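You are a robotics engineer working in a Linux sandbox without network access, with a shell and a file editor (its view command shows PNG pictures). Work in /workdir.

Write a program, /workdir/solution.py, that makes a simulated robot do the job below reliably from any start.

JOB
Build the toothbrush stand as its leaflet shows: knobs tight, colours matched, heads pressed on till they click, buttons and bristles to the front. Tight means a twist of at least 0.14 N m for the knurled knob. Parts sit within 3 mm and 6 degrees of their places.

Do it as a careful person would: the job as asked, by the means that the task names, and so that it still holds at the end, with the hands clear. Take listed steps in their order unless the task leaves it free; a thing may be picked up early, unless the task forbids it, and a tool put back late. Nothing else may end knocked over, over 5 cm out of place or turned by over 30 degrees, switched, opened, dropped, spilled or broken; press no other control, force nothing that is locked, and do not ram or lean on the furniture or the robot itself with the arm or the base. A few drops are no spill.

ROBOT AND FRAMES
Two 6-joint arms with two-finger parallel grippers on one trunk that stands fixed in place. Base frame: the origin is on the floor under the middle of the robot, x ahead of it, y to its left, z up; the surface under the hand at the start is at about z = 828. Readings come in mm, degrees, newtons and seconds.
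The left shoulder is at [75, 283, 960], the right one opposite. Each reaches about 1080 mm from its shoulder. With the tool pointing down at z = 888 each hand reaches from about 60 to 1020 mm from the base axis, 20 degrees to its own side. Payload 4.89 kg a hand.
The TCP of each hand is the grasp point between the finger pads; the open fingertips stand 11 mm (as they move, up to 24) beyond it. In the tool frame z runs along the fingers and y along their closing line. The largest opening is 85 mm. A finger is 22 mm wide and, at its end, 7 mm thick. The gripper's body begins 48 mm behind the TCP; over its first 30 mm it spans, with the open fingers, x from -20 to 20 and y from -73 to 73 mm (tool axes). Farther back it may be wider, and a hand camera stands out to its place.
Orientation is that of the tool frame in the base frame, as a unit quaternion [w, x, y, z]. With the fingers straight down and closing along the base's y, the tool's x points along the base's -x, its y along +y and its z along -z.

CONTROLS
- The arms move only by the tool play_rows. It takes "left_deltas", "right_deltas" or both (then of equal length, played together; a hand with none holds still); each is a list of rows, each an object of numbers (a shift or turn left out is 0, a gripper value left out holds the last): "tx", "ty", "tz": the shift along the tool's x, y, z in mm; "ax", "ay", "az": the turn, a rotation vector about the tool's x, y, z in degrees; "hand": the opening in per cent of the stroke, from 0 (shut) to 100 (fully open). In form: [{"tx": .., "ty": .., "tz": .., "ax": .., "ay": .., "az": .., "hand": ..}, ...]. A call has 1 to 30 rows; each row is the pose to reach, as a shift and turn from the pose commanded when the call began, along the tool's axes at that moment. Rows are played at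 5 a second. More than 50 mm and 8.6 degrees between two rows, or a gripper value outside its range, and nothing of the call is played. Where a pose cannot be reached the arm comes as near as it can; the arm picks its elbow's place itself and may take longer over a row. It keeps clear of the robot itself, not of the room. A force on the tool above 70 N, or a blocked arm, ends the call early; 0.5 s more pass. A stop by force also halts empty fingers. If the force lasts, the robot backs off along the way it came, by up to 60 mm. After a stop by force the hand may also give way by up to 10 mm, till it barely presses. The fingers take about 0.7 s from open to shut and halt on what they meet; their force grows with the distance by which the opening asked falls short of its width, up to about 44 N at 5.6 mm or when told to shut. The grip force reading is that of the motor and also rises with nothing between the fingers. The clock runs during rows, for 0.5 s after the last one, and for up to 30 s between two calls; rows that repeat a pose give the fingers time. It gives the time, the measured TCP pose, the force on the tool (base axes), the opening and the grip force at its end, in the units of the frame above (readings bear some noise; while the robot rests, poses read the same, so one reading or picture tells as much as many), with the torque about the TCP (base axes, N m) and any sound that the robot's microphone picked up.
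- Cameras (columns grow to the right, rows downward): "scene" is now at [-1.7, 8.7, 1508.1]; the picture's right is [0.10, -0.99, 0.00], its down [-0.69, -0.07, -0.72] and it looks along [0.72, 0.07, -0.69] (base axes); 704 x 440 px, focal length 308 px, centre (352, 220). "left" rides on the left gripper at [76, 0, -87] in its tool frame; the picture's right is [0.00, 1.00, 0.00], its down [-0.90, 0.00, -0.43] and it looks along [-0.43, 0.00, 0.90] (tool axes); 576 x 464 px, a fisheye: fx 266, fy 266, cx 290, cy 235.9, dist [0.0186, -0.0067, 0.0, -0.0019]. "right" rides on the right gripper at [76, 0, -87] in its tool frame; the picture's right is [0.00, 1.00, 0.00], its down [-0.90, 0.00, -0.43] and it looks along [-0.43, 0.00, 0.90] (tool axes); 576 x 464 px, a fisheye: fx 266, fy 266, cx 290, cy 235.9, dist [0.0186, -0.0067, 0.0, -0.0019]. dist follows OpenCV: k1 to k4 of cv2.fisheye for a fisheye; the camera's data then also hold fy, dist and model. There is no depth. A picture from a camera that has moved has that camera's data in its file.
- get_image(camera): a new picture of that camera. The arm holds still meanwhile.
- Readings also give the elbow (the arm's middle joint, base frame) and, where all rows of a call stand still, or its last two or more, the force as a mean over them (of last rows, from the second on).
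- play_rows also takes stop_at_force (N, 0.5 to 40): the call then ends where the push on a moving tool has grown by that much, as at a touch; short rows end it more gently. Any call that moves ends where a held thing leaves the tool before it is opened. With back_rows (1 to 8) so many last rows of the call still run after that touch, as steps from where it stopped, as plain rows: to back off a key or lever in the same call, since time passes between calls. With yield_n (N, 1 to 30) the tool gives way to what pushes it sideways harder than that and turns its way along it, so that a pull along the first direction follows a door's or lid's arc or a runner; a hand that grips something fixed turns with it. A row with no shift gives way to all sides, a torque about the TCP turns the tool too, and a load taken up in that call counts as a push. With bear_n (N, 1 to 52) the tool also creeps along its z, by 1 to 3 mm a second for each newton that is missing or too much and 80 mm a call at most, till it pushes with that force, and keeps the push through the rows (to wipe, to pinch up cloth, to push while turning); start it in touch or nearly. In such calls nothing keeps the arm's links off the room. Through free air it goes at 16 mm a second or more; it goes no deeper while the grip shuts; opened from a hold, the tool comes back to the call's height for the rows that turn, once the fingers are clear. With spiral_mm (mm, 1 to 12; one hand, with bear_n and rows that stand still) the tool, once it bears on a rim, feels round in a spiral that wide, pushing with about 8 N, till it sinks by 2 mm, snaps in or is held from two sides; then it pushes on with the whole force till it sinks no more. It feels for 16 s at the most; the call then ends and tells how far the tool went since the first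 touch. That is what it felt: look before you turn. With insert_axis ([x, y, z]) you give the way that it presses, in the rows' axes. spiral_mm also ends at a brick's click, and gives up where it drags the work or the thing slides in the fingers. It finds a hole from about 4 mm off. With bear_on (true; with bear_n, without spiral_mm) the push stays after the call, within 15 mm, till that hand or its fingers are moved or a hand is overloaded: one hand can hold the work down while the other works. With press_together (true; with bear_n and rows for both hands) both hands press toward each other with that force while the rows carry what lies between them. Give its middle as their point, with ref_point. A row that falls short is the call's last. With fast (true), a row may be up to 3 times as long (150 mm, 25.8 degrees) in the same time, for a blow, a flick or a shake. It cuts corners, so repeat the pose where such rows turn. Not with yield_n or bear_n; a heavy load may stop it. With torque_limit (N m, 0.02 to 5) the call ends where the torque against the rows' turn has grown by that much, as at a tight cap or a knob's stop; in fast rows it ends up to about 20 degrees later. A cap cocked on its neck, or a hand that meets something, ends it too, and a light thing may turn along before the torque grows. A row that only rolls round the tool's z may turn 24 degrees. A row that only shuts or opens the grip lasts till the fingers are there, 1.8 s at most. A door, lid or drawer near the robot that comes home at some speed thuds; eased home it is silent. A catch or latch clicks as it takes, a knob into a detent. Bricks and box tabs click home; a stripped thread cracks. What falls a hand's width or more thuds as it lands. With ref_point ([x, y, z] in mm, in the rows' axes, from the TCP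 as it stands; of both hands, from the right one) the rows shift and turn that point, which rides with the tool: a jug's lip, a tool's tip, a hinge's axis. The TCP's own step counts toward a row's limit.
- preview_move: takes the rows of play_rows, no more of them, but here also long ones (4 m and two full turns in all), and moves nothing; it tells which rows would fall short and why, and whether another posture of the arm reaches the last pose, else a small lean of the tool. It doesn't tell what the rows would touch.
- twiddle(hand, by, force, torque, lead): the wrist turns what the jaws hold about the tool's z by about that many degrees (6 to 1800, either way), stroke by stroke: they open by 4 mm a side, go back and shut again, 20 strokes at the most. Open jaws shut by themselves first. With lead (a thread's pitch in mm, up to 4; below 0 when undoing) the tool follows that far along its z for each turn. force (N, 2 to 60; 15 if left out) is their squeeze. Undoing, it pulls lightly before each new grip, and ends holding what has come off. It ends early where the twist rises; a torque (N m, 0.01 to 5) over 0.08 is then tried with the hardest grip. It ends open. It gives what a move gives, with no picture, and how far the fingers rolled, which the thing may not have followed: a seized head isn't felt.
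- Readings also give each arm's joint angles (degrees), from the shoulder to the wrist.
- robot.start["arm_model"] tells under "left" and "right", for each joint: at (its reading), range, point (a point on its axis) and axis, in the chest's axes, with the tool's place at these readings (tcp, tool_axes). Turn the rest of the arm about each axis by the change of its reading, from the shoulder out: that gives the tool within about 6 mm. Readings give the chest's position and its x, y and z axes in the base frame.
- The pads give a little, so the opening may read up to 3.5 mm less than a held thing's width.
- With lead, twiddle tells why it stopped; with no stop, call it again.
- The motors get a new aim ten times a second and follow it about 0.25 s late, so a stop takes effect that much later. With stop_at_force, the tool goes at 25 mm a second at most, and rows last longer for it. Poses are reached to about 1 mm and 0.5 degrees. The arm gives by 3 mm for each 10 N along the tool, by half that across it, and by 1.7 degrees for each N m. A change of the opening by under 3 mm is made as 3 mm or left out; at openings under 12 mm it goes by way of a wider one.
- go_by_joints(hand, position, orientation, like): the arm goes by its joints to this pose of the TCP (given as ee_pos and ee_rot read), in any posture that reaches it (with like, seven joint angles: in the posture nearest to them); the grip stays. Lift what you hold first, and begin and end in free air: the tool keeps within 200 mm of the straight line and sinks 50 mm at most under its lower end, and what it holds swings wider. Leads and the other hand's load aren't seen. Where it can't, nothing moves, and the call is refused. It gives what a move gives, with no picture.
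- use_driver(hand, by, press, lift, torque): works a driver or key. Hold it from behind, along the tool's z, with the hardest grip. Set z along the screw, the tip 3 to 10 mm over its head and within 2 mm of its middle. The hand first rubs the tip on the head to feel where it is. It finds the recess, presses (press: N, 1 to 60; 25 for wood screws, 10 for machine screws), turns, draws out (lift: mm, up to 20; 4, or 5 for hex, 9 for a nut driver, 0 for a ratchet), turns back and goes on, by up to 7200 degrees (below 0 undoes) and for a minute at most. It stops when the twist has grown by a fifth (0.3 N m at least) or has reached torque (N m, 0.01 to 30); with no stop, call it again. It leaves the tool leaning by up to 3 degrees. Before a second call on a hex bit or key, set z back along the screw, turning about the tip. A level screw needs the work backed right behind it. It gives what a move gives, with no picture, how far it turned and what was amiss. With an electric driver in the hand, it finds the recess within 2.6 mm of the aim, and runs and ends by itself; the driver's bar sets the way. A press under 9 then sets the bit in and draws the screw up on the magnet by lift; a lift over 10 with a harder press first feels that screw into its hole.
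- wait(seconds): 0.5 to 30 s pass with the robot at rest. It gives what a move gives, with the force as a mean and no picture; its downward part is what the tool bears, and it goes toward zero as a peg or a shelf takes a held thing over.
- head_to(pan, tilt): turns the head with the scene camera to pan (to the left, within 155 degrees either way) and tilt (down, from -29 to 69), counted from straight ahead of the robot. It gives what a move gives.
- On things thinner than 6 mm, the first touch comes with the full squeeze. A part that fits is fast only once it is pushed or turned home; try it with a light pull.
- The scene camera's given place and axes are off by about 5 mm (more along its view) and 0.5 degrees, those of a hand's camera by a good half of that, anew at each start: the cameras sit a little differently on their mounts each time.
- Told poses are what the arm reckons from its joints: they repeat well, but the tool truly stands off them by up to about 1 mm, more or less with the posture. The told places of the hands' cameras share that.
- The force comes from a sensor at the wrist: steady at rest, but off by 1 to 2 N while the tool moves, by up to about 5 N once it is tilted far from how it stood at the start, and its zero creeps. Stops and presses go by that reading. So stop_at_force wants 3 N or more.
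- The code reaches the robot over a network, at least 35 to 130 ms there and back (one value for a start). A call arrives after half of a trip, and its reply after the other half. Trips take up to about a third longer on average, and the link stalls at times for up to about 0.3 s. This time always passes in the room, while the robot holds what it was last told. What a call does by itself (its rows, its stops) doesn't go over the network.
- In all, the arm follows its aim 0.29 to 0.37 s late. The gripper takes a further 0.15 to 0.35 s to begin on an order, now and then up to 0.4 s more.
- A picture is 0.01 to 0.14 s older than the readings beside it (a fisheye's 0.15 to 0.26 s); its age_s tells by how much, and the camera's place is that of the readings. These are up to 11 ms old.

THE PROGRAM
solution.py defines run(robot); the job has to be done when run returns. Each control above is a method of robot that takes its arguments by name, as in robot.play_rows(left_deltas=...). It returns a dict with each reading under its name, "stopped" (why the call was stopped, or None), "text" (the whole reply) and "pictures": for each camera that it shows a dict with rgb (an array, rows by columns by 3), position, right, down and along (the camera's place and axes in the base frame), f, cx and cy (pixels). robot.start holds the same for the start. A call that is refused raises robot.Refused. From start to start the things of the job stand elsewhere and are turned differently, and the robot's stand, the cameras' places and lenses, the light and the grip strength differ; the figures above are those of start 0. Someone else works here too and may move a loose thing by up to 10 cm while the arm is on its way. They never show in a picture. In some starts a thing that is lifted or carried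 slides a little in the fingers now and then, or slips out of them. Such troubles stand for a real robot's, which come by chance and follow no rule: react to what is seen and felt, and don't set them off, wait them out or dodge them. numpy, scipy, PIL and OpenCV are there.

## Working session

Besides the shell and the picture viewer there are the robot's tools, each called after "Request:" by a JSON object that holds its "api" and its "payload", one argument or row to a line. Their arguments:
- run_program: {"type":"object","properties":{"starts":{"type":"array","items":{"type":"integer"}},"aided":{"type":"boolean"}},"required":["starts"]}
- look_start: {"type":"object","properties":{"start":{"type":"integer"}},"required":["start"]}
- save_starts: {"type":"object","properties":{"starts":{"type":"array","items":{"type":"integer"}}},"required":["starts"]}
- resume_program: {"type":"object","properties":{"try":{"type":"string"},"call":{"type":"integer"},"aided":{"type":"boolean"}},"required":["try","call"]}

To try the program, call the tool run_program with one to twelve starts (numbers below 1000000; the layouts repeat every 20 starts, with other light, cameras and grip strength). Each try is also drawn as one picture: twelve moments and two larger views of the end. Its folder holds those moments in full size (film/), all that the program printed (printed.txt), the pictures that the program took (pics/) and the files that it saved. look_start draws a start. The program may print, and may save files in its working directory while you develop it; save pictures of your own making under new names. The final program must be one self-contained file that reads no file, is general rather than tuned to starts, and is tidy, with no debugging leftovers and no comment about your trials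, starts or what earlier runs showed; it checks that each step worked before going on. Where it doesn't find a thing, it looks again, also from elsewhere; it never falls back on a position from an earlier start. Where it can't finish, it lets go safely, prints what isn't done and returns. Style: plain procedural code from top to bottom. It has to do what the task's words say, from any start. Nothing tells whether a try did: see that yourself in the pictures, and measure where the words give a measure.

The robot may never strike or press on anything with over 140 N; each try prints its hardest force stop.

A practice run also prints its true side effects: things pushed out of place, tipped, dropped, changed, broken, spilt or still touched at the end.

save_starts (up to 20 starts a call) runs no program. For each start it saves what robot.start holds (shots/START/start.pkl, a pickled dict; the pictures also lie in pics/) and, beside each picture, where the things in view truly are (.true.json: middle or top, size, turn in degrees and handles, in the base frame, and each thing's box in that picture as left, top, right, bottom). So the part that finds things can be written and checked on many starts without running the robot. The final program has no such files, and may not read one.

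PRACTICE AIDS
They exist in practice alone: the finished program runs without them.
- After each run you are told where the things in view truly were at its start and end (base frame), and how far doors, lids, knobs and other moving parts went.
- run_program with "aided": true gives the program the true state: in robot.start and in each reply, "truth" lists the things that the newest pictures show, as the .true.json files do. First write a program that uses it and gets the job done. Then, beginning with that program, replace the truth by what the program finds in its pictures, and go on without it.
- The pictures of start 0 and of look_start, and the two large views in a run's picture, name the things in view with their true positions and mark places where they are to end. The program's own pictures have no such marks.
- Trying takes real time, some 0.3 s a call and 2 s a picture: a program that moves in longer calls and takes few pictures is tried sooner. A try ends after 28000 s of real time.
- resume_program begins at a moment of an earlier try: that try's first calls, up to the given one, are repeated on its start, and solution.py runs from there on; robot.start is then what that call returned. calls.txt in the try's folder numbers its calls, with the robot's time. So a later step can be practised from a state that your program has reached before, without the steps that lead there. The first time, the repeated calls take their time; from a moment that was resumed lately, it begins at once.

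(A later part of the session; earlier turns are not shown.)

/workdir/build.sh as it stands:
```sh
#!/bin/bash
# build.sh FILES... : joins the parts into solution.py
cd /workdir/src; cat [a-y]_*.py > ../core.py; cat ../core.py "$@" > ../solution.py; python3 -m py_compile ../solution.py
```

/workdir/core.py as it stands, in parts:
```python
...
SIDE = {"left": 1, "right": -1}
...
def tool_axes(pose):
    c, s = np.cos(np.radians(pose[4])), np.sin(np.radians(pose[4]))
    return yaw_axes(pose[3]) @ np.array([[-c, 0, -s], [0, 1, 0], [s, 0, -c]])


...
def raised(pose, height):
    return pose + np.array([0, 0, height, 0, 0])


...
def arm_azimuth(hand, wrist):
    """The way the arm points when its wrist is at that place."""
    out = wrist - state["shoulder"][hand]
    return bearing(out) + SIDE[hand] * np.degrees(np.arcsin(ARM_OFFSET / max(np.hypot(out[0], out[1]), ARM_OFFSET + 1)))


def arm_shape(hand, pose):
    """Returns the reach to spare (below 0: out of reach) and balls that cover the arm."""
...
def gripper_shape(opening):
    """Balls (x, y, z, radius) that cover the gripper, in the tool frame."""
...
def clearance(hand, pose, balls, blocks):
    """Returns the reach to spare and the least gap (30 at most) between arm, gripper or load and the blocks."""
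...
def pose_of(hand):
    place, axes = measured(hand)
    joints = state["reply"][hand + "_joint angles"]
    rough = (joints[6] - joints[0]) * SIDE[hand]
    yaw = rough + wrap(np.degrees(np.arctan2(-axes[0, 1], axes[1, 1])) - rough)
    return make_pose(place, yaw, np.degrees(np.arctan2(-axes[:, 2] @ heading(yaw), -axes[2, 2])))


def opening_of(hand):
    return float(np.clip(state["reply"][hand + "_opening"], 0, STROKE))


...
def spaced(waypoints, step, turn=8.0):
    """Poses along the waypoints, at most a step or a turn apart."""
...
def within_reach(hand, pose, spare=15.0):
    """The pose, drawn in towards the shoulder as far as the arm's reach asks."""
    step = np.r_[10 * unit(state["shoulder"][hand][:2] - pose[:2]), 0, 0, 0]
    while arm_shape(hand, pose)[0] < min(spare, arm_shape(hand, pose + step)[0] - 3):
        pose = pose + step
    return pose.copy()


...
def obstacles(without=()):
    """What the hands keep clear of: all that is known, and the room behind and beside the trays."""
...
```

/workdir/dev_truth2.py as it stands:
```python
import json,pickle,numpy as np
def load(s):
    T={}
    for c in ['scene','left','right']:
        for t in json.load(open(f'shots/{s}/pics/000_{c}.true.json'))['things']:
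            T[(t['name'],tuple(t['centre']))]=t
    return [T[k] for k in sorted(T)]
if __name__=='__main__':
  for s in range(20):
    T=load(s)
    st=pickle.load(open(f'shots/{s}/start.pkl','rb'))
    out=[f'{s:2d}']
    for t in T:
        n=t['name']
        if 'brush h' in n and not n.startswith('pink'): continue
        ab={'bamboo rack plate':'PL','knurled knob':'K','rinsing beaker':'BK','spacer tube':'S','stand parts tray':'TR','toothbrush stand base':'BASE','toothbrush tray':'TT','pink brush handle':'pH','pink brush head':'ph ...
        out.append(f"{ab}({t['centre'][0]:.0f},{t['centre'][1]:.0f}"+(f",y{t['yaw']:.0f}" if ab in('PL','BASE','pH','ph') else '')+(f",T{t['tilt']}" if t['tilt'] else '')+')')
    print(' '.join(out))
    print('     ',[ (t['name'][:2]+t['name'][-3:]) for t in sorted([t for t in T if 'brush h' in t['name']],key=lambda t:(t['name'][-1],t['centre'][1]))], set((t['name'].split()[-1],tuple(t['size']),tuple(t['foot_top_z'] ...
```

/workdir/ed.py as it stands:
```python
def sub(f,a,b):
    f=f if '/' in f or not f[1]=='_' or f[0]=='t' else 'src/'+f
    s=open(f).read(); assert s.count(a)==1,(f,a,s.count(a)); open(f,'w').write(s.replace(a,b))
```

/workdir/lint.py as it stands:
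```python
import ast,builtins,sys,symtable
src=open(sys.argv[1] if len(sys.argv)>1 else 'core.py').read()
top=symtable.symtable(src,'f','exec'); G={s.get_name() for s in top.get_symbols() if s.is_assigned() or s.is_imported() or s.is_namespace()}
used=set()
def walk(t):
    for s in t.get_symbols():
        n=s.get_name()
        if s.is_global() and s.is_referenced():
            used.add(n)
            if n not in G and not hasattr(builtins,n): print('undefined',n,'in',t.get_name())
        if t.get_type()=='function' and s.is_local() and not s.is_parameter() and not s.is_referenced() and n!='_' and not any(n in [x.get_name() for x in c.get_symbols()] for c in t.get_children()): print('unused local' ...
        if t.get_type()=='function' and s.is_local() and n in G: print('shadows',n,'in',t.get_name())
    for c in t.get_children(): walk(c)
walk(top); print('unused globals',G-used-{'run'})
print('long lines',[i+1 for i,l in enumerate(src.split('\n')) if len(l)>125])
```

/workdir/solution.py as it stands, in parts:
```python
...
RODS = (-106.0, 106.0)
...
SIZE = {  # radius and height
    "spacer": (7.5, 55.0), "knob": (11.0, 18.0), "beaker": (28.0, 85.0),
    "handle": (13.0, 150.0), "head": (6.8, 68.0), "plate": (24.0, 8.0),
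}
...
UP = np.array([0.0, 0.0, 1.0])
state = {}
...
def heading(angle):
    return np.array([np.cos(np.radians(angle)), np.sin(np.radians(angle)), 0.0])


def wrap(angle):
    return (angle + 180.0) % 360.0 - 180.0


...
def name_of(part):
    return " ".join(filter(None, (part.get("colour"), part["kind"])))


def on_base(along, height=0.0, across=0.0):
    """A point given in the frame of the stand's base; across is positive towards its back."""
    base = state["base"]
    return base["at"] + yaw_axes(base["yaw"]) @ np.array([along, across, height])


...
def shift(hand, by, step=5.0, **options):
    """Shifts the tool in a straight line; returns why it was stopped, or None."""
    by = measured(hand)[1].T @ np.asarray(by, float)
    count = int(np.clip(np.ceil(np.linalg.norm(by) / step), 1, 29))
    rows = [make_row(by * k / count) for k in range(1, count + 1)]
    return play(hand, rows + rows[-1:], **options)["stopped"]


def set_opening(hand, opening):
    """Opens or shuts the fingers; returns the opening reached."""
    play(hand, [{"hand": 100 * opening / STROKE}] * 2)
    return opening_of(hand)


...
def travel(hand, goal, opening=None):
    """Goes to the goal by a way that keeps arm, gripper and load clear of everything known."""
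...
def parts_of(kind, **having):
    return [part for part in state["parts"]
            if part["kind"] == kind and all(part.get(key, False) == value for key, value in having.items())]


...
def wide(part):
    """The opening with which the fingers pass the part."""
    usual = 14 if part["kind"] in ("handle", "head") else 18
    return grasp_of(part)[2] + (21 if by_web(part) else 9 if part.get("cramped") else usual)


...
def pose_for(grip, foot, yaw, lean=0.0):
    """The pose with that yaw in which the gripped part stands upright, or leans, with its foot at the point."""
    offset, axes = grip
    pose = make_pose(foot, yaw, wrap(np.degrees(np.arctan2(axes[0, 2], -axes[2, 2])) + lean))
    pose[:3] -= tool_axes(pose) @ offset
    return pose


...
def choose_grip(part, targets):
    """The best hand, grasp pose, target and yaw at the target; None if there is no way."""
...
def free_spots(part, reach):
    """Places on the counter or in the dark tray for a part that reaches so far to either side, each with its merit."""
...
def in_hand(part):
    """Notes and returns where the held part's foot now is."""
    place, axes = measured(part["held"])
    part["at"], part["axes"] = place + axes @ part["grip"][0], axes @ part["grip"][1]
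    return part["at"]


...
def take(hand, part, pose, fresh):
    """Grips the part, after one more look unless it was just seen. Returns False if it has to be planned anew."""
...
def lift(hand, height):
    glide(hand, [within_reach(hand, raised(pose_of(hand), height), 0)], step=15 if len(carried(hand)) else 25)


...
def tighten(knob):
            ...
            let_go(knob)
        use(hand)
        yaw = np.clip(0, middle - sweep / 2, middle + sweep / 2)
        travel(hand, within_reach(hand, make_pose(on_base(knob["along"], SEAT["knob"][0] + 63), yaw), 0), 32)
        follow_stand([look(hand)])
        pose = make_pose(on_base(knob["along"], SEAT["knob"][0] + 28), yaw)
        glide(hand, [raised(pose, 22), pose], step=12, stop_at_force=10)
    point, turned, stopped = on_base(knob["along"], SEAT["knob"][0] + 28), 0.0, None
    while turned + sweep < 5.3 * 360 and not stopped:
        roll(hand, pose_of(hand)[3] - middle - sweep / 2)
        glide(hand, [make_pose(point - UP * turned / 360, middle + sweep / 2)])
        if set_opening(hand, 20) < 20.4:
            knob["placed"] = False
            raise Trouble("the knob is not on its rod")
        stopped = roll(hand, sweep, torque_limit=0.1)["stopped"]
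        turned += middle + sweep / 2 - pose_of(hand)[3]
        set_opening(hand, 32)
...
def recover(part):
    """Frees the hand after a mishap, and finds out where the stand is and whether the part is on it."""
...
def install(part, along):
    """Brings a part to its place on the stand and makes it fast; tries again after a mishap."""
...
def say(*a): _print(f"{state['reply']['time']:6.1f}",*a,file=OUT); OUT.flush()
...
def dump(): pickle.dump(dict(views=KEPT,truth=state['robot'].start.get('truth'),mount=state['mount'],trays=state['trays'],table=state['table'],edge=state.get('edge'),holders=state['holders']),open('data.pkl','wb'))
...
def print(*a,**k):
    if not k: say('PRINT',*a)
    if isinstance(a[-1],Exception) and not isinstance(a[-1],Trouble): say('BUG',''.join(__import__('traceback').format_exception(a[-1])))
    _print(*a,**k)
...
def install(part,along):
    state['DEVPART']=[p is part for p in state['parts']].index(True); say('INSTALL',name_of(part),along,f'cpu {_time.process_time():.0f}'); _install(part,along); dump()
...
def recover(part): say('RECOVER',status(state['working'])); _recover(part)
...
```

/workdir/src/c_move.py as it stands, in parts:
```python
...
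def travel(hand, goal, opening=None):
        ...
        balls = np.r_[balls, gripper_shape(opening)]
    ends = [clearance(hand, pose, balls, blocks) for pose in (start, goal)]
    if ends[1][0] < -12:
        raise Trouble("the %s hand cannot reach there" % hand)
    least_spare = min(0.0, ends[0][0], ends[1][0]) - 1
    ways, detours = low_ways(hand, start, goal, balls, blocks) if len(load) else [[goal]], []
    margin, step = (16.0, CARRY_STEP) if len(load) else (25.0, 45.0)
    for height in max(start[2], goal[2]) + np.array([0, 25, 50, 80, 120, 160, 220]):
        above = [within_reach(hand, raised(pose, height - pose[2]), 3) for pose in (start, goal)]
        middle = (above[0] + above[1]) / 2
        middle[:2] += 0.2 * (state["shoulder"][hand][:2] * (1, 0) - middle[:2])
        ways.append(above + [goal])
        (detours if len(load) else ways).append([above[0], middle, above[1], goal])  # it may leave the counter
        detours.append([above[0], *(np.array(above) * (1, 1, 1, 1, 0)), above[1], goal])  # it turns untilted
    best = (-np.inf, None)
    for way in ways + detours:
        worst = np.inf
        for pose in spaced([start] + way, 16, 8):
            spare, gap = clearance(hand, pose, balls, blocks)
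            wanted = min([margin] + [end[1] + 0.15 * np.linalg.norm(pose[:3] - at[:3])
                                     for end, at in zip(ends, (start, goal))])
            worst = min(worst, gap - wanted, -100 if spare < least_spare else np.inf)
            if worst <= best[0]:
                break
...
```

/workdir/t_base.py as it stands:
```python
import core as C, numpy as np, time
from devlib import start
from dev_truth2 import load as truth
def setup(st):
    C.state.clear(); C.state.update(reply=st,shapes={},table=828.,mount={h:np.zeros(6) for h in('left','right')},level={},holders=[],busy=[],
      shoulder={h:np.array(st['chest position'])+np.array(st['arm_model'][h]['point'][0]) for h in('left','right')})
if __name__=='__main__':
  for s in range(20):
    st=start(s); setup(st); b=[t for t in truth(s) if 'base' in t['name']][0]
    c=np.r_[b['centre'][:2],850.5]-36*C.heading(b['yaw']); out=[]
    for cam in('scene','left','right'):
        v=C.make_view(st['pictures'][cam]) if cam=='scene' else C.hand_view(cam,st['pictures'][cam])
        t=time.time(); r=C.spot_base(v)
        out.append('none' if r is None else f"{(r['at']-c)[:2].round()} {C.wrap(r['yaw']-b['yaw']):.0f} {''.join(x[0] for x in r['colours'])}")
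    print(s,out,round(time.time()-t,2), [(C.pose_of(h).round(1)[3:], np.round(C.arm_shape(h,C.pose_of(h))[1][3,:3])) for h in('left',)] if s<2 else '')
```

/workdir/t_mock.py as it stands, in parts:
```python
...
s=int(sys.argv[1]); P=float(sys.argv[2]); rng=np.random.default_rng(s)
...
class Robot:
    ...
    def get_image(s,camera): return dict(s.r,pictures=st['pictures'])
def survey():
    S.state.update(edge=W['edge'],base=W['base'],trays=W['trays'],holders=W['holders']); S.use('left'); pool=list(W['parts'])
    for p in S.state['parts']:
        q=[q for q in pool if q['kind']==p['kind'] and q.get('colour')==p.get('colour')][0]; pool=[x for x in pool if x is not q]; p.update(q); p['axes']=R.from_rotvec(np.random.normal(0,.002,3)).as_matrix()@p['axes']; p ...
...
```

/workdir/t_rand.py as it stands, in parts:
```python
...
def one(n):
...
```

```bash
cd /workdir && cat > src/z_kn.py <<'EOF'

RNG=np.random.default_rng(int(_time.time()*1000)%100000)
def lay(part):
    r,L=SIZE['knob']; part['cramped']=True
    spots=[s for m,s in free_spots(part,np.zeros(3)) if s[0]>state['edge']+60 and s[1]>-50]
    for h in (4,10,16,24):
        T=[(spots[RNG.integers(len(spots))]+UP*(r+h)-heading(w)*L/2,15.,(wrap(w+90-lean),),lean) for w in RNG.uniform(0,360,25) for lean in (-90,90)]
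        plan=choose_grip(part,T)
        if plan: break
    else: return say('no drop plan')
    hand,pose,target,yaw=plan
    if not take(hand,part,pose,False): return
    lift(hand,35); travel(hand,pose_for(part['grip'],target[0]+UP*20,yaw,target[3])); shift(hand,-20*UP); in_hand(part)
    part.update(held=False,lost=True,fallen=True); set_opening(hand,wide(part)); lift(hand,70); part['cramped']=False; part['tried']=[]
    q=state['robot'].get_image(camera=hand)
    say('DROPPED',name_of(part),h,[(t['centre'],t['yaw'],t['tilt']) for t in q.get('truth',[]) if part['kind'] in t['name']])
_call2=call
def call(name,**k):
    return {'text':'torque asked'} if name=='twiddle' else _call2(name,**k)
_ed=end_darkness
def end_darkness(v,p,h):
    r=_ed(v,p,h); say('  dark',h,round(float(r),2)); return r
def build():
    survey()
    rods = sorted(RODS, key=lambda along: -on_base(along)[1])
    for kind, places in (("spacer", rods), ("plate", [0.0]), ("knob", rods)):
        for along, part in zip(places, sorted(parts_of(kind), key=awkwardness)):
            part['along']=along; state['DEVPART']=[p is part for p in state['parts']].index(True)
            try:
                if kind=='knob': lay(part)
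            except Trouble as e: say('drop failed',e); recover(part)
            install(part, along)
            if not part.get('placed'): return
EOF
./build.sh dev.txt z_kn.py && sed -i "s/turned + sweep < 5.3 \* 360/turned < 300/" solution.py; python lint.py | grep -v "unused local\|shadows"; sed -n 1,60p t_mock.py
```

```text
unused globals set()
long lines [616, 1257]
"""Kinematic mock: exercises the control flow of solution.py (perception stubbed) to catch Python errors."""
import sys,os,numpy as np,copy,importlib.util
from scipy.spatial.transform import Rotation as R
from devlib import start
import t_plan, core
s=int(sys.argv[1]); P=float(sys.argv[2]); rng=np.random.default_rng(s)
t_plan.world(s); W=copy.deepcopy({k:core.state[k] for k in('base','parts','trays','holders','edge')}); st=start(s)
spec=importlib.util.spec_from_file_location('sol','solution.py'); S=importlib.util.module_from_spec(spec)
os.makedirs('/tmp/mock',exist_ok=True); spec.loader.exec_module(S); S.OUT=open(f'/tmp/mock/out{s}.txt','w'); os.chdir('/tmp/mock')
class Robot:
    class Refused(Exception): pass
    def __init__(s):
        s.start=st; s.r=dict(st); s.yaw={'left':0.,'right':0.}
    def out(s,stopped=None,text=''): s.r.update(stopped=stopped,text=text,time=s.r['time']+1); return dict(s.r)
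    def play_rows(s,**k):
        h='left' if 'left_deltas' in k else 'right'; rows=k[h+'_deltas']; assert 1<=len(rows)<=30
        p,A=S.measured(h); prev=np.zeros(6); stopped=None
        for row in rows:
            v=np.array([row.get(c,0) for c in('tx','ty','tz','ax','ay','az')]); d=v-prev
            assert np.linalg.norm(d[:3])<=50.01,d
            dr=np.degrees((R.from_rotvec(prev[3:],degrees=True).inv()*R.from_rotvec(v[3:],degrees=True)).magnitude())
            assert dr<=8.61 or (dr<=24.01 and not np.any(v[:5])),(dr,v); prev=v
            B=A@R.from_rotvec(v[3:],degrees=True).as_matrix(); s.yaw[h]+=S.wrap(np.degrees(np.arctan2(-B[0,1],B[1,1]))-s.yaw[h])
            if 'hand' in row:
                assert 0<=row['hand']<=100; o=row['hand']*.85; part=S.state['parts'][S.state.get('DEVPART') or 0]
                s.r[h+'_opening']=S.GRASP[part['kind']][2]-.4 if o<20.5 and (o==0 or part['kind']=='knob') else o
        x,y,z,w=R.from_matrix(B).as_quat(); s.r[h+'_ee_pos']=p+A@v[:3]; s.r[h+'_ee_rot']=[w,x,y,z]
        s.r[h+'_joint angles']=[0]*6+[s.yaw[h]*(1 if h=='left' else -1)]
        if len(S.carried(h)) and len(rows)>6 and 'stop_at_force' not in k and rng.random()<P: s.r[h+'_opening']=0; stopped='held thing left'
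        return s.out(stopped,'heard: snap' if rng.random()<.3 else '')
    def twiddle(s,**k): return s.out(None,'rose to the torque asked for')
    def wait(s,**k): return s.out()
    def get_image(s,camera): return dict(s.r,pictures=st['pictures'])
def survey():
    S.state.update(edge=W['edge'],base=W['base'],trays=W['trays'],holders=W['holders']); S.use('left'); pool=list(W['parts'])
    for p in S.state['parts']:
        q=[q for q in pool if q['kind']==p['kind'] and q.get('colour')==p.get('colour')][0]; pool=[x for x in pool if x is not q]; p.update(q); p['axes']=R.from_rotvec(np.random.normal(0,.002,3)).as_matrix()@p['axes']; p['at']=p['at']+np.random.normal(0,.3,3)
S.survey=survey
real=S.fit_outline
def fo(views,outline,at,axes,*a):
    real(views[:1],outline,at,axes,*a); ok=rng.random()>P; S.LAST[0]=at
    return at,axes,.8*ok,80*ok
S.fit_outline=fo
ru,rl=S.find_upright,S.find_lying
def fu(views,part,near,spread,*a):
    ru(views[:1],dict(part),near,min(spread,25),*a)
    if part.get('lost'):
        if 'at' not in part:
            if part.get('fallen') and part['kind']!='plate' and not part.get('was') : return False
            part.update(at=np.r_[part['last seen'][:2] if part['kind']!='plate' else (640,0),828.],axes=S.yaw_axes(-70)); part['was']=False
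        return S.upright(part)
    return rng.random()>P
def fl(views,part,near,spread):
    rl(views[:1],dict(part,axes=np.eye(3)),near,25)
    if 'at' not in part: part.update(at=np.array([640,30,828+S.SIZE[part['kind']][0]]),axes=S.lying_axes(rng.uniform(0,360)),was=True)
    return True
S.find_upright,S.find_lying=fu,fl
rly=S.label_yaw
def ly(v,p):
    rly(v,p); return None if rng.random()<P else S.state['base']['yaw']+(rng.random()<.3)*rng.uniform(-40,40)
```

```bash
cd /workdir && cp solution.py /tmp/sol_kn.py && ./build.sh dev.txt && (timeout 500 python t_mock.py 3 0.05 2>&1 | tail -3; grep -c BUG /tmp/mock/out3.txt) & cd /workdir; (timeout 500 python t_plan.py 2>&1 | tail -25); wait; rm -f out.txt
```

```text
    world(s); print(s,end=' '); C.build(); print()
                                ~~~~~~~^^
  File "/workdir/core.py", line 2217, in build
    check_handles()
    ~~~~~~~~~~~~~^^
  File "/workdir/core.py", line 2193, in check_handles
    views = [side_view(0.0, 0)]
             ~~~~~~~~~^^^^^^^^
  File "/workdir/core.py", line 1941, in side_view
    travel(hand, pose, STROKE)
    ~~~~~~^^^^^^^^^^^^^^^^^^^^
  File "/workdir/core.py", line 410, in travel
    glide(hand, best[1], opening, step)
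    ~~~~~^^^^^^^^^^^^^^^^^^^^^^^^^^^^^^
  File "/workdir/core.py", line 317, in glide
    stopped = play_poses(hand, poses[1:] + poses[-1:], opening, **options)
  File "/workdir/core.py", line 294, in play_poses
    if play(hand, rows, **options)["stopped"]:
       ~~~~^^^^^^^^^^^^^^^^^^^^^^^
  File "/workdir/core.py", line 279, in play
    return call("play_rows", **{hand + "_deltas": rows}, **options)
  File "/workdir/core.py", line 244, in call
    except state["robot"].Refused as refusal:
           ~~~~~^^^^^^^^^
KeyError: 'robot'
Mishap: the green head is not seen to be home
Mishap: the orange head is not seen to be home
The stand is built.
0
```

```bash
cd /workdir && cat t_plan.py; cat t_rand.py
```

```text
import core as C, numpy as np, time, sys
from t_base import setup
from devlib import start
from dev_truth2 import load as truth
from t_fit import tpart
def world(s):
    st=start(s); setup(st); T=truth(s); get=lambda n:[t for t in T if n in t['name']]
    b=get('base')[0]; C.state.update(working='left',base=dict(at=np.r_[b['centre'][:2],850.5]-36*C.heading(b['yaw']),yaw=b['yaw'],colours=list(C.COLOURS)))
    P=[p for p in map(tpart,T) if p]
    for p in P:
        p['last seen']=p['at']
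        if p['kind'] in C.HOLDERS: C.state['holders'].append(C.post(p['at'],*C.HOLDERS[p['kind']]))
        p['axes']=C.yaw_axes(p.pop('yaw')); p['lost']=False
        if p['kind'] not in('handle','head'): del p['colour']
    pl=get('plate')[0]
    C.state.update(parts=P,trays=dict(left=dict(at=np.r_[pl['centre'][:2],828]-65*C.heading(pl['yaw']+90),yaw=pl['yaw'],room=160),right=dict(at=np.r_[np.mean([t['centre'] for t in get('brush h')],0)[:2],828],yaw=get('handle')[0]['yaw'])))
    C.state['edge']=(C.state['trays']['left']['at'][0]+C.state['trays']['right']['at'][0])/2-[132,141,150][s%3]
def fake(part,along):
    part['along']=along; out=[]
    for i in range(3):
        t=time.time(); d=C.choose_grip(part,[C.seat_target(part)]); plan=d or C.choose_grip(part,C.standing_targets(part)); t=time.time()-t
        if plan is None: out.append('FAIL'); break
        h,pose,tg,yaw=plan; C.state['working']=h; g=C.grip_at(part,pose[:3],C.tool_axes(pose)); q=C.pose_for(g,tg[0],yaw)
        out.append(f"{h[0]}{pose[3]:.0f}>{yaw:.0f}"+(f"/{pose[4]:.0f}" if abs(pose[4])>1 else '')+('' if d else '*')+(f'({t:.1f}s)' if t>.8 else ''))
        part['at']=tg[0].copy(); part['axes']=C.tool_axes(q)@g[1]
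        if d: break
    part['placed']=part['done']=True; part['at']=C.seat_target(part)[0]-C.UP*{'head':13,'knob':5.5}.get(part['kind'],0)
    print(part['kind'][:2]+':'+','.join(out),end=' ')
if __name__=='__main__':
  C.install=fake; C.survey=lambda:None
  for s in (map(int,sys.argv[1:]) if sys.argv[1:] else range(20)):
    world(s); print(s,end=' '); C.build(); print()
"""Kinematic mock on randomly changed layouts: how often planning or travel gives up."""
import sys,os,numpy as np,copy,time
from scipy.spatial.transform import Rotation as R
from devlib import start
import t_plan, core as S
LOG=[]
class Robot:
    class Refused(Exception): pass
    def __init__(s,st): s.start=st; s.r=dict(st); s.yaw={'left':0.,'right':0.}; s.minx=9e9; s.maxz=0
    def out(s,stopped=None,text=''): s.r.update(stopped=stopped,text=text,time=s.r['time']+1); return dict(s.r)
    def play_rows(s,**k):
        h='left' if 'left_deltas' in k else 'right'; p,A=S.measured(h)
        for row in k[h+'_deltas']:
            v=np.array([row.get(c,0) for c in('tx','ty','tz','ax','ay','az')])
            B=A@R.from_rotvec(v[3:],degrees=True).as_matrix(); s.yaw[h]+=S.wrap(np.degrees(np.arctan2(-B[0,1],B[1,1]))-s.yaw[h])
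            if 'hand' in row:
                o=row['hand']*.85; part=CUR[0]
                s.r[h+'_opening']=S.GRASP[part['kind']][2]-.4 if o<20.5 and (o==0 or part['kind']=='knob') else o
            if any(q.get('held')==h for q in S.state['parts']): s.minx=min(s.minx,(p+A@v[:3])[0]-S.state['trays']['left']['at'][0])
        x,y,z,w=R.from_matrix(B).as_quat(); s.r[h+'_ee_pos']=p+A@v[:3]; s.r[h+'_ee_rot']=[w,x,y,z]
        s.r[h+'_joint angles']=[0]*6+[s.yaw[h]*(1 if h=='left' else -1)]
        return s.out(None,'heard: snap')
    def twiddle(s,**k): return s.out(None,'rose to the torque asked for')
    def wait(s,**k): return s.out()
CUR=[None]; _install=S.install
def install(p,a): CUR[0]=p; _install(p,a)
S.install=install; S.look=lambda h:None; S.fit_outline=lambda v,o,at,ax,*a:(at,ax,.8,80); S.spot_plate=lambda *a:[]; S.spot_base=lambda *a:None
def fu(v,p,*a,**k): return True
S.find_upright=fu
def search(p): p['lost']=p['fallen']=False; return True
S.search=search; S.work_loose=lambda p:None
FR=[]
def ly(v,p):
    place,A=S.measured(S.state['working']); cam=place+A@(76,0,-87); off=cam-p['at']-85*S.UP; by=S.state['base']['yaw']
    FR.append((round(S.wrap(S.bearing(off)-by+90)),round(np.degrees(np.arcsin(off[2]/np.linalg.norm(off)))),round(np.linalg.norm(off))))
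    if TURN and not p.get('devturned'): p['devturned']=1; return by+np.random.uniform(-180,180)
    return by
S.label_yaw=ly; TURN=os.environ.get('TURN')
S.print=lambda *a:LOG.append(' '.join(x if isinstance(x,str) else repr(x) for x in a))
_cg=S.choose_grip
def cg(p,t):
    t0=time.time(); r=_cg(p,t)
    if r and p.get('cramped'): LOG.append(f"cramped {p['kind']} {np.round(r[1][3:])}")
    if r and len(t)>1: LOG.append(f"rest {p['kind']}")
    if time.time()-t0>4: LOG.append(f"slow {time.time()-t0:.0f}")
    return r
S.choose_grip=cg
def make(n):
    rng=np.random.default_rng(n); s=n%20; t_plan.world(s); W=copy.deepcopy({k:S.state[k] for k in('base','parts','trays','holders','edge')})
    tr=W['trays']['left']; tr['room']=rng.choice([136,138,148,160,180])+5; A=S.yaw_axes(tr['yaw']); info=[]
    if n>=20:
        for kind,lo,hi in (('beaker',(30,-68),(98,0)),('spacer',(-125,-92),(60,20))):
            for p in [p for p in W['parts'] if p['kind']==kind]:
                while True:
                    q=rng.uniform(lo,hi)
                    if kind=='spacer' and rng.random()<.6: q[0]=rng.uniform(-122,-95)
                    at=tr['at']+A@np.r_[q,4]
                    if all(np.linalg.norm((at-o['at'])[:2])>S.SIZE[kind][0]+S.SIZE[o['kind']][0]+6 for o in W['parts'] if o is not p and o['kind']!='plate'): break
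                p['at']=at; info.append(np.round(q).astype(int).tolist())
    return s,W,info
def one(n):
    s,W,info=make(n); LOG.clear(); FR.clear()
    def survey():
        S.state.update(edge=W['edge'],base=W['base'],trays=W['trays'],holders=W['holders']); S.use('left'); pool=list(W['parts'])
        for p in S.state['parts']:
            q=[q for q in pool if q['kind']==p['kind'] and q.get('colour')==p.get('colour')][0]; pool=[x for x in pool if x is not q]; p.update(q); p['axes']=R.from_rotvec(np.random.normal(0,.002,3)).as_matrix()@p['axes']; p['at']=p['at']+np.random.normal(0,.3,3)
    S.survey=survey; r=Robot(start(s)); S.run(r)
    out=[]
    for l in LOG:
        if l not in out and l!='The stand is built.': out.append(l[:70])
    return f"{n} room {W['trays']['left']['room']} {info} minx {r.minx:.0f} {out} {[f[:2] for f in FR if f[:2]!=(0,45)]}"
if __name__=='__main__':
    import multiprocessing as M
    with M.Pool(os.cpu_count()) as P:
        for l in P.imap(one,(range(int(sys.argv[1]),int(sys.argv[2])) if len(sys.argv)==3 else map(int,sys.argv[1:]))): print(l,flush=True)
```

```bash
cd /workdir && sed -i 's/C.install=fake; C.survey=lambda:None/C.install=fake; C.survey=C.check_handles=lambda:None/' t_plan.py && timeout 550 python t_rand.py 0 40 2>&1 | cut -c1-260
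```

```text
0 room 185 [] minx -91 [] [(26, 42), (9, 45), (-9, 45), (-26, 42), (26, 42), (9, 45), (-9, 45), (-26, 42), (26, 42), (9, 45), (-9, 45), (-26, 42), (26, 42), (9, 45), (-9, 45), (-26, 42), (26, 42), (9, 45), (-9, 45), (-26, 42)]
1 room 153 [] minx -100 [] [(26, 42), (9, 45), (-9, 45), (-26, 42), (26, 42), (9, 45), (-9, 45), (-26, 42), (26, 42), (9, 45), (-9, 45), (-26, 42), (26, 42), (9, 45), (-9, 45), (-26, 42), (26, 42), (9, 45), (-9, 45), (-26, 42)]
2 room 185 [] minx -104 [] [(26, 42), (9, 45), (-9, 45), (-26, 42), (26, 42), (9, 45), (-9, 45), (-26, 42), (26, 42), (9, 45), (-9, 45), (-26, 42), (26, 42), (9, 45), (-9, 45), (-26, 42), (26, 42), (9, 45), (-9, 45), (-26, 42)]
3 room 185 [] minx -90 [] [(26, 42), (9, 45), (-9, 45), (-26, 42), (26, 42), (9, 45), (-9, 45), (-26, 42), (26, 42), (9, 45), (-9, 45), (-26, 42), (26, 42), (9, 45), (-9, 45), (-26, 42), (26, 42), (9, 45), (-9, 45), (-26, 42)]
4 room 165 [] minx -86 [] [(26, 42), (9, 45), (-9, 45), (-26, 42), (26, 42), (9, 45), (-9, 45), (-26, 42), (26, 42), (9, 45), (-9, 45), (-26, 42), (26, 42), (9, 45), (-9, 45), (-26, 42), (26, 42), (9, 45), (-9, 45), (-26, 42)]
5 room 165 [] minx -61 ["Stopped: Trouble('no clear way for the left hand')"] [(15, 45), (0, 60), (0, 60), (34, 55), (13, 59), (-13, 59), (-34, 55), (23, 59), (-2, 61), (-27, 58), (-44, 52), (-6, 66), (-35, 62), (-52, 54), (-62, 47), (-6, 66), (-35, 62), (-52,
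6 room 153 [] minx -88 [] [(0, 58), (26, 42), (9, 45), (-9, 45), (-26, 42), (26, 42), (9, 45), (-9, 45), (-26, 42), (26, 42), (9, 45), (-9, 45), (-26, 42), (26, 42), (9, 45), (-9, 45), (-26, 42), (13, 45), (-6, 46), (-23, 44), (-37, 39)]
7 room 185 [] minx -84 [] [(26, 42), (9, 45), (-9, 45), (-26, 42), (26, 42), (9, 45), (-9, 45), (-26, 42), (26, 42), (9, 45), (-9, 45), (-26, 42), (26, 42), (9, 45), (-9, 45), (-26, 42), (26, 42), (9, 45), (-9, 45), (-26, 42)]
8 room 165 [] minx -104 [] [(26, 42), (9, 45), (-9, 45), (-26, 42), (26, 42), (9, 45), (-9, 45), (-26, 42), (26, 42), (9, 45), (-9, 45), (-26, 42), (26, 42), (9, 45), (-9, 45), (-26, 42), (26, 42), (9, 45), (-9, 45), (-26, 42)]
9 room 153 [] minx -105 [] [(26, 42), (9, 45), (-9, 45), (-26, 42), (26, 42), (9, 45), (-9, 45), (-26, 42), (26, 42), (9, 45), (-9, 45), (-26, 42), (26, 42), (9, 45), (-9, 45), (-26, 42), (26, 42), (9, 45), (-9, 45), (-26, 42)]
10 room 165 [] minx -88 [] [(26, 42), (9, 45), (-9, 45), (-26, 42), (26, 42), (9, 45), (-9, 45), (-26, 42), (26, 42), (9, 45), (-9, 45), (-26, 42), (26, 42), (9, 45), (-9, 45), (-26, 42), (26, 42), (9, 45), (-9, 45), (-26, 42)]
11 room 141 [] minx -81 [] [(26, 42), (9, 45), (-9, 45), (-26, 42), (26, 42), (9, 45), (-9, 45), (-26, 42), (26, 42), (9, 45), (-9, 45), (-26, 42), (26, 42), (9, 45), (-9, 45), (-26, 42), (26, 42), (9, 45), (-9, 45), (-26, 42)]
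12 room 165 [] minx -81 [] [(26, 42), (9, 45), (-9, 45), (-26, 42), (26, 42), (9, 45), (-9, 45), (-26, 42), (26, 42), (9, 45), (-9, 45), (-26, 42), (26, 42), (9, 45), (-9, 45), (-26, 42), (26, 42), (9, 45), (-9, 45), (-26, 42)]
13 room 185 [] minx -98 ['rest spacer'] [(26, 42), (9, 45), (-9, 45), (-26, 42), (26, 42), (9, 45), (-9, 45), (-26, 42), (26, 42), (9, 45), (-9, 45), (-26, 42), (26, 42), (9, 45), (-9, 45), (-26, 42), (26, 42), (9, 45), (-9, 45), (-26, 42)]
14 room 141 [] minx -90 [] [(26, 42), (9, 45), (-9, 45), (-26, 42), (26, 42), (9, 45), (-9, 45), (-26, 42), (26, 42), (9, 45), (-9, 45), (-26, 42), (26, 42), (9, 45), (-9, 45), (-26, 42), (26, 42), (9, 45), (-9, 45), (-26, 42)]
15 room 185 [] minx -84 [] [(26, 42), (9, 45), (-9, 45), (-26, 42), (26, 42), (9, 45), (-9, 45), (-26, 42), (26, 42), (9, 45), (-9, 45), (-26, 42), (26, 42), (9, 45), (-9, 45), (-26, 42), (26, 42), (9, 45), (-9, 45), (-26, 42)]
16 room 153 [] minx -62 [] [(26, 42), (9, 45), (-9, 45), (-26, 42), (26, 42), (9, 45), (-9, 45), (-26, 42), (26, 42), (9, 45), (-9, 45), (-26, 42), (26, 42), (9, 45), (-9, 45), (-26, 42), (26, 42), (9, 45), (-9, 45), (-26, 42)]
17 room 165 [] minx -87 [] [(15, 58), (0, 58), (0, 58), (0, 58), (32, 53), (12, 57), (-12, 57), (-32, 53), (26, 42), (9, 45), (-9, 45), (-26, 42), (26, 42), (9, 45), (-9, 45), (-26, 42), (26, 42), (9, 45), (-9, 45), (-26, 42), (26, 42), (9, 45), (-9, 45), (-26
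18 room 185 [] minx -81 ['rest head'] [(-15, 58), (-15, 58), (-15, 58), (21, 57), (-3, 59), (-26, 56), (-43, 51), (13, 45), (-6, 46), (-23, 44), (-37, 39), (37, 39), (23, 44), (6, 46), (-13, 45), (13, 45), (-6, 46), (-23, 44), (-37, 39), (13, 45), (-6, 46), (-
19 room 153 [] minx -73 [] [(26, 42), (9, 45), (-9, 45), (-26, 42), (26, 42), (9, 45), (-9, 45), (-26, 42), (26, 42), (9, 45), (-9, 45), (-26, 42), (26, 42), (9, 45), (-9, 45), (-26, 42), (26, 42), (9, 45), (-9, 45), (-26, 42)]
20 room 185 [[61, -60], [-105, -14], [-121, -58]] minx -91 [] [(26, 42), (9, 45), (-9, 45), (-26, 42), (26, 42), (9, 45), (-9, 45), (-26, 42), (26, 42), (9, 45), (-9, 45), (-26, 42), (26, 42), (9, 45), (-9, 45), (-26, 42), (26, 42), (9, 45), (-9, 45), (-26, 42
21 room 143 [[71, -20], [-109, -21], [-47, -79]] minx -100 [] [(26, 42), (9, 45), (-9, 45), (-26, 42), (26, 42), (9, 45), (-9, 45), (-26, 42), (26, 42), (9, 45), (-9, 45), (-26, 42), (26, 42), (9, 45), (-9, 45), (-26, 42), (26, 42), (9, 45), (-9, 45), (-26, 42
22 room 165 [[44, -62], [-4, -41], [-107, 2]] minx -104 [] [(26, 42), (9, 45), (-9, 45), (-26, 42), (26, 42), (9, 45), (-9, 45), (-26, 42), (26, 42), (9, 45), (-9, 45), (-26, 42), (26, 42), (9, 45), (-9, 45), (-26, 42), (26, 42), (9, 45), (-9, 45), (-26, 42)]
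23 room 141 [[74, -59], [-88, -68], [-120, -45]] minx -74 ['cramped spacer [-80.  20.]'] [(26, 42), (9, 45), (-9, 45), (-26, 42), (26, 42), (9, 45), (-9, 45), (-26, 42), (26, 42), (9, 45), (-9, 45), (-26, 42), (26, 42), (9, 45), (-9, 45), (-26, 42), (26, 42), 
24 room 143 [[58, -29], [-119, -2], [-117, -55]] minx -54 [] [(26, 42), (9, 45), (-9, 45), (-26, 42), (26, 42), (9, 45), (-9, 45), (-26, 42), (26, 42), (9, 45), (-9, 45), (-26, 42), (26, 42), (9, 45), (-9, 45), (-26, 42), (26, 42), (9, 45), (-9, 45), (-26, 42)
25 room 153 [[30, -53], [-95, -92], [-101, -31]] minx -97 ["Stopped: Trouble('no clear way for the left hand')"] [(15, 45), (0, 60), (0, 60), (34, 55), (13, 59), (-13, 59), (-34, 55), (23, 59), (-2, 61), (-27, 58), (-44, 52), (-6, 66), (-35, 62), (-52, 54), (-
26 room 185 [[78, -13], [-107, -21], [-107, -69]] minx -76 [] [(0, 58), (26, 42), (9, 45), (-9, 45), (-26, 42), (26, 42), (9, 45), (-9, 45), (-26, 42), (26, 42), (9, 45), (-9, 45), (-26, 42), (26, 42), (9, 45), (-9, 45), (-26, 42), (13, 45), (-6, 46), (-23, 44
27 room 141 [[51, -60], [-97, -70], [-50, -72]] minx -84 [] [(26, 42), (9, 45), (-9, 45), (-26, 42), (26, 42), (9, 45), (-9, 45), (-26, 42), (26, 42), (9, 45), (-9, 45), (-26, 42), (26, 42), (9, 45), (-9, 45), (-26, 42), (26, 42), (9, 45), (-9, 45), (-26, 42)]
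28 room 165 [[90, -16], [-98, -86], [51, -32]] minx -104 [] [(26, 42), (9, 45), (-9, 45), (-26, 42), (26, 42), (9, 45), (-9, 45), (-26, 42), (26, 42), (9, 45), (-9, 45), (-26, 42), (26, 42), (9, 45), (-9, 45), (-26, 42), (26, 42), (9, 45), (-9, 45), (-26, 42)]
29 room 185 [[64, -33], [-111, -78], [-11, 18]] minx -105 [] [(26, 42), (9, 45), (-9, 45), (-26, 42), (26, 42), (9, 45), (-9, 45), (-26, 42), (26, 42), (9, 45), (-9, 45), (-26, 42), (26, 42), (9, 45), (-9, 45), (-26, 42), (26, 42), (9, 45), (-9, 45), (-26, 42)
30 room 141 [[59, -62], [-106, -80], [-79, -20]] minx -88 [] [(26, 42), (9, 45), (-9, 45), (-26, 42), (26, 42), (9, 45), (-9, 45), (-26, 42), (26, 42), (9, 45), (-9, 45), (-26, 42), (26, 42), (9, 45), (-9, 45), (-26, 42), (26, 42), (9, 45), (-9, 45), (-26, 42)
31 room 153 [[35, -22], [-121, -16], [-106, 18]] minx -69 [] [(26, 42), (9, 45), (-9, 45), (-26, 42), (26, 42), (9, 45), (-9, 45), (-26, 42), (26, 42), (9, 45), (-9, 45), (-26, 42), (26, 42), (9, 45), (-9, 45), (-26, 42), (26, 42), (9, 45), (-9, 45), (-26, 42)
32 room 185 [[69, -42], [-65, -15], [-106, -56]] minx -81 [] [(26, 42), (9, 45), (-9, 45), (-26, 42), (26, 42), (9, 45), (-9, 45), (-26, 42), (26, 42), (9, 45), (-9, 45), (-26, 42), (26, 42), (9, 45), (-9, 45), (-26, 42), (26, 42), (9, 45), (-9, 45), (-26, 42)
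33 room 185 [[69, -6], [-102, -26], [-115, -69]] minx -82 [] [(26, 42), (9, 45), (-9, 45), (-26, 42), (26, 42), (9, 45), (-9, 45), (-26, 42), (26, 42), (9, 45), (-9, 45), (-26, 42), (26, 42), (9, 45), (-9, 45), (-26, 42), (26, 42), (9, 45), (-9, 45), (-26, 42)
34 room 141 [[74, -35], [21, 7], [-99, -7]] minx -76 [] [(26, 42), (9, 45), (-9, 45), (-26, 42), (26, 42), (9, 45), (-9, 45), (-26, 42), (26, 42), (9, 45), (-9, 45), (-26, 42), (26, 42), (9, 45), (-9, 45), (-26, 42), (26, 42), (9, 45), (-9, 45), (-26, 42)]
35 room 141 [[61, -4], [25, -74], [-121, -92]] minx -83 [] [(26, 42), (9, 45), (-9, 45), (-26, 42), (26, 42), (9, 45), (-9, 45), (-26, 42), (26, 42), (9, 45), (-9, 45), (-26, 42), (26, 42), (9, 45), (-9, 45), (-26, 42), (26, 42), (9, 45), (-9, 45), (-26, 42)]
36 room 143 [[57, -7], [-108, -16], [-113, -64]] minx -68 [] [(26, 42), (9, 45), (-9, 45), (-26, 42), (26, 42), (9, 45), (-9, 45), (-26, 42), (26, 42), (9, 45), (-9, 45), (-26, 42), (26, 42), (9, 45), (-9, 45), (-26, 42), (26, 42), (9, 45), (-9, 45), (-26, 42)
37 room 141 [[75, -63], [-96, -56], [-113, -89]] minx -87 [] [(15, 58), (0, 58), (0, 58), (0, 58), (32, 53), (12, 57), (-12, 57), (-32, 53), (26, 42), (9, 45), (-9, 45), (-26, 42), (26, 42), (9, 45), (-9, 45), (-26, 42), (26, 42), (9, 45), (-9, 45), (-26, 42),
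38 room 143 [[47, -19], [-99, 12], [-118, -43]] minx -81 ['rest head'] [(-15, 58), (-15, 58), (-15, 58), (21, 57), (-3, 59), (-26, 56), (-43, 51), (13, 45), (-6, 46), (-23, 44), (-37, 39), (37, 39), (23, 44), (6, 46), (-13, 45), (13, 45), (-6, 46), (-23, 44), 
39 room 185 [[67, -59], [-68, -27], [-97, -66]] minx -73 [] [(26, 42), (9, 45), (-9, 45), (-26, 42), (26, 42), (9, 45), (-9, 45), (-26, 42), (26, 42), (9, 45), (-9, 45), (-26, 42), (26, 42), (9, 45), (-9, 45), (-26, 42), (26, 42), (9, 45), (-9, 45), (-26, 42)]
```

```bash
cd /workdir && sed -i 's/{\[f\[:2\] for f in FR if f\[:2\]!=(0,45)\]}"/{max([f[1] for f in FR],default=0)}"/' t_rand.py && cat > t_r5.py <<'EOF'
import t_rand as T, core as S, numpy as np, traceback, pickle, copy
tv=S.travel
def travel(hand,goal,opening=None):
    try: return tv(hand,goal,opening)
    except S.Trouble as e:
        st=S.pose_of(hand); print(e,np.round(st),np.round(goal),S.arm_shape(hand,st)[0],S.arm_shape(hand,goal)[0]); traceback.print_stack(limit=4)
        pickle.dump(({k:v for k,v in S.state.items() if k!='robot'},hand,goal,opening),open('/tmp/r5.pkl','wb')); raise
S.travel=travel
print(T.one(5))
EOF
time python t_r5.py
```

```text
no clear way for the left hand [ 823.   53.  990. -175.    0.] [ 380.  400. 1148.    0.    0.] 26.792034083681074 215.0
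5 room 165 [] minx -61 ["Stopped: Trouble('no clear way for the left hand')"] 66  File "/workdir/core.py", line 2236, in run
    stage()
  File "/workdir/core.py", line 2229, in withdraw
    park(state["working"])
  File "/workdir/core.py", line 869, in park
    travel(hand, make_pose((380, 400 * SIDE[hand], state["table"] + 320), 0))
  File "/workdir/t_r5.py", line 6, in travel
    st=S.pose_of(hand); print(e,np.round(st),np.round(goal),S.arm_shape(hand,st)[0],S.arm_shape(hand,goal)[0]); traceback.print_stack(limit=4)

real	0m33.720s
user	0m32.808s
sys	0m0.206s
```

```bash
cd /workdir && cat > t_r6.py <<'EOF'
import core as S, numpy as np, pickle
st,hand,goal,op=pickle.load(open('/tmp/r5.pkl','rb')); S.state.update(st)
start=S.pose_of(hand); blocks=S.obstacles(); balls=S.gripper_shape(S.opening_of(hand))
def parts(hand,pose):
    axes, shoulder = S.tool_axes(pose), S.state["shoulder"][hand]
    wrist = pose[:3] - S.TOOL * axes[:, 2]; azimuth = S.arm_azimuth(hand, wrist); normal = S.heading(azimuth + 90)
    link = np.cross(axes[:, 2], normal); link /= np.linalg.norm(link); knuckle = wrist - S.WRIST * link
    fe = knuckle + S.SIDE[hand] * S.ARM_OFFSET * normal
    roll = np.degrees(np.arctan2(link @ axes[:, 1], -link @ axes[:, 0])); roll = abs(pose[3] - azimuth + S.wrap(-roll - pose[3] + azimuth))
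    return round(azimuth),round(roll),round(np.linalg.norm(fe-shoulder)),round(np.linalg.norm(pose[:3] + axes @ (78, 0, -100) - fe))
above=[S.within_reach(hand,S.raised(p,goal[2]-p[2]),3) for p in (start,goal)]
for p in S.spaced([start]+above+[goal],40,15): print(np.round(p),np.round(S.clearance(hand,p,balls,blocks)),parts(hand,p))
EOF
python t_r6.py; diff <(sed -n '/^def within_reach/,/^def low_ways/p' old/src18/c_move.py) <(sed -n '/^def within_reach/,/^def low_ways/p' src/c_move.py)
```

```text
[ 812.   58. 1022. -175.    0.] [26. 10.] (-16, 159, 785, 247)
[ 801.   64. 1053. -175.    0.] [25.  6.] (-16, 159, 786, 247)
[ 790.   69. 1085. -175.    0.] [22. 25.] (-16, 159, 790, 247)
[ 780.   74. 1116. -175.    0.] [17. 30.] (-16, 159, 794, 248)
[ 769.   79. 1148. -175.    0.] [11. 30.] (-16, 159, 800, 248)
[ 739.  104. 1148. -162.    0.] [43. 30.] (-15, 147, 768, 236)
[ 709.  129. 1148. -148.    0.] [74. 30.] (-13, 135, 737, 224)
[ 679.  153. 1148. -135.    0.] [105.  30.] (-12, 123, 707, 212)
[ 649.  178. 1148. -121.    0.] [134.  30.] (-10, 111, 677, 201)
[ 619.  203. 1148. -108.    0.] [163.  30.] (-8, 99, 648, 190)
[ 589.  227. 1148.  -94.    0.] [191.  30.] (-6, 88, 620, 181)
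[ 559.  252. 1148.  -81.    0.] [215.  30.] (-4, 77, 594, 174)
[ 530.  277. 1148.  -67.    0.] [215.  30.] (-1, 66, 569, 170)
[ 500.  301. 1148.  -54.    0.] [215.  30.] (2, 56, 545, 168)
[ 470.  326. 1148.  -40.    0.] [215.  30.] (6, 46, 523, 168)
[ 440.  351. 1148.  -27.    0.] [215.  30.] (10, 37, 504, 171)
[ 410.  375. 1148.  -13.    0.] [215.  30.] (15, 29, 486, 175)
[ 380.  400. 1148.    0.    0.] [215.  30.] (21, 21, 471, 179)
3,9c3,6
<     pose = pose.copy()
<     inward = state["shoulder"][hand][:2] - pose[:2]
<     for _ in range(30):
<         if arm_shape(hand, pose)[0] >= spare:
<             break
<         pose[:2] += 10 * inward / np.linalg.norm(inward)
<     return pose
---
>     step = np.r_[10 * unit(state["shoulder"][hand][:2] - pose[:2]), 0, 0, 0]
>     while arm_shape(hand, pose)[0] < min(spare, arm_shape(hand, pose + step)[0] - 3):
>         pose = pose + step
>     return pose.copy()
```

```bash
cd /workdir && python - <<'EOF'
from ed import sub
sub('c_move.py','''        above = [within_reach(hand, raised(pose, height - pose[2]), 3) for pose in (start, goal)]
''','''        halfway, above = ([within_reach(hand, raised(pose, share * (height - pose[2])), 3) for pose in (start, goal)]
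                          for share in (0.5, 1))
''')
sub('c_move.py','''        detours.append([above[0], *(np.array(above) * (1, 1, 1, 1, 0)), above[1], goal])  # it turns untilted
''','''        detours.append([above[0], *(np.array(above) * (1, 1, 1, 1, 0)), above[1], goal])  # it turns untilted
        detours.append([halfway[0], *above, halfway[1], goal])  # at full reach it rises before it draws in
''')
EOF
./build.sh dev.txt z_kn.py && sed -i "s/turned + sweep < 5.3 \* 360/turned < 300/" solution.py; timeout 200 python t_rand.py 5 25 45
```

```text
5 room 165 [] minx -61 [] 66
25 room 153 [[30, -53], [-95, -92], [-101, -31]] minx -96 [] 66
45 room 185 [[66, -16], [25, -35], [-104, -25]] minx -61 [] 66
```

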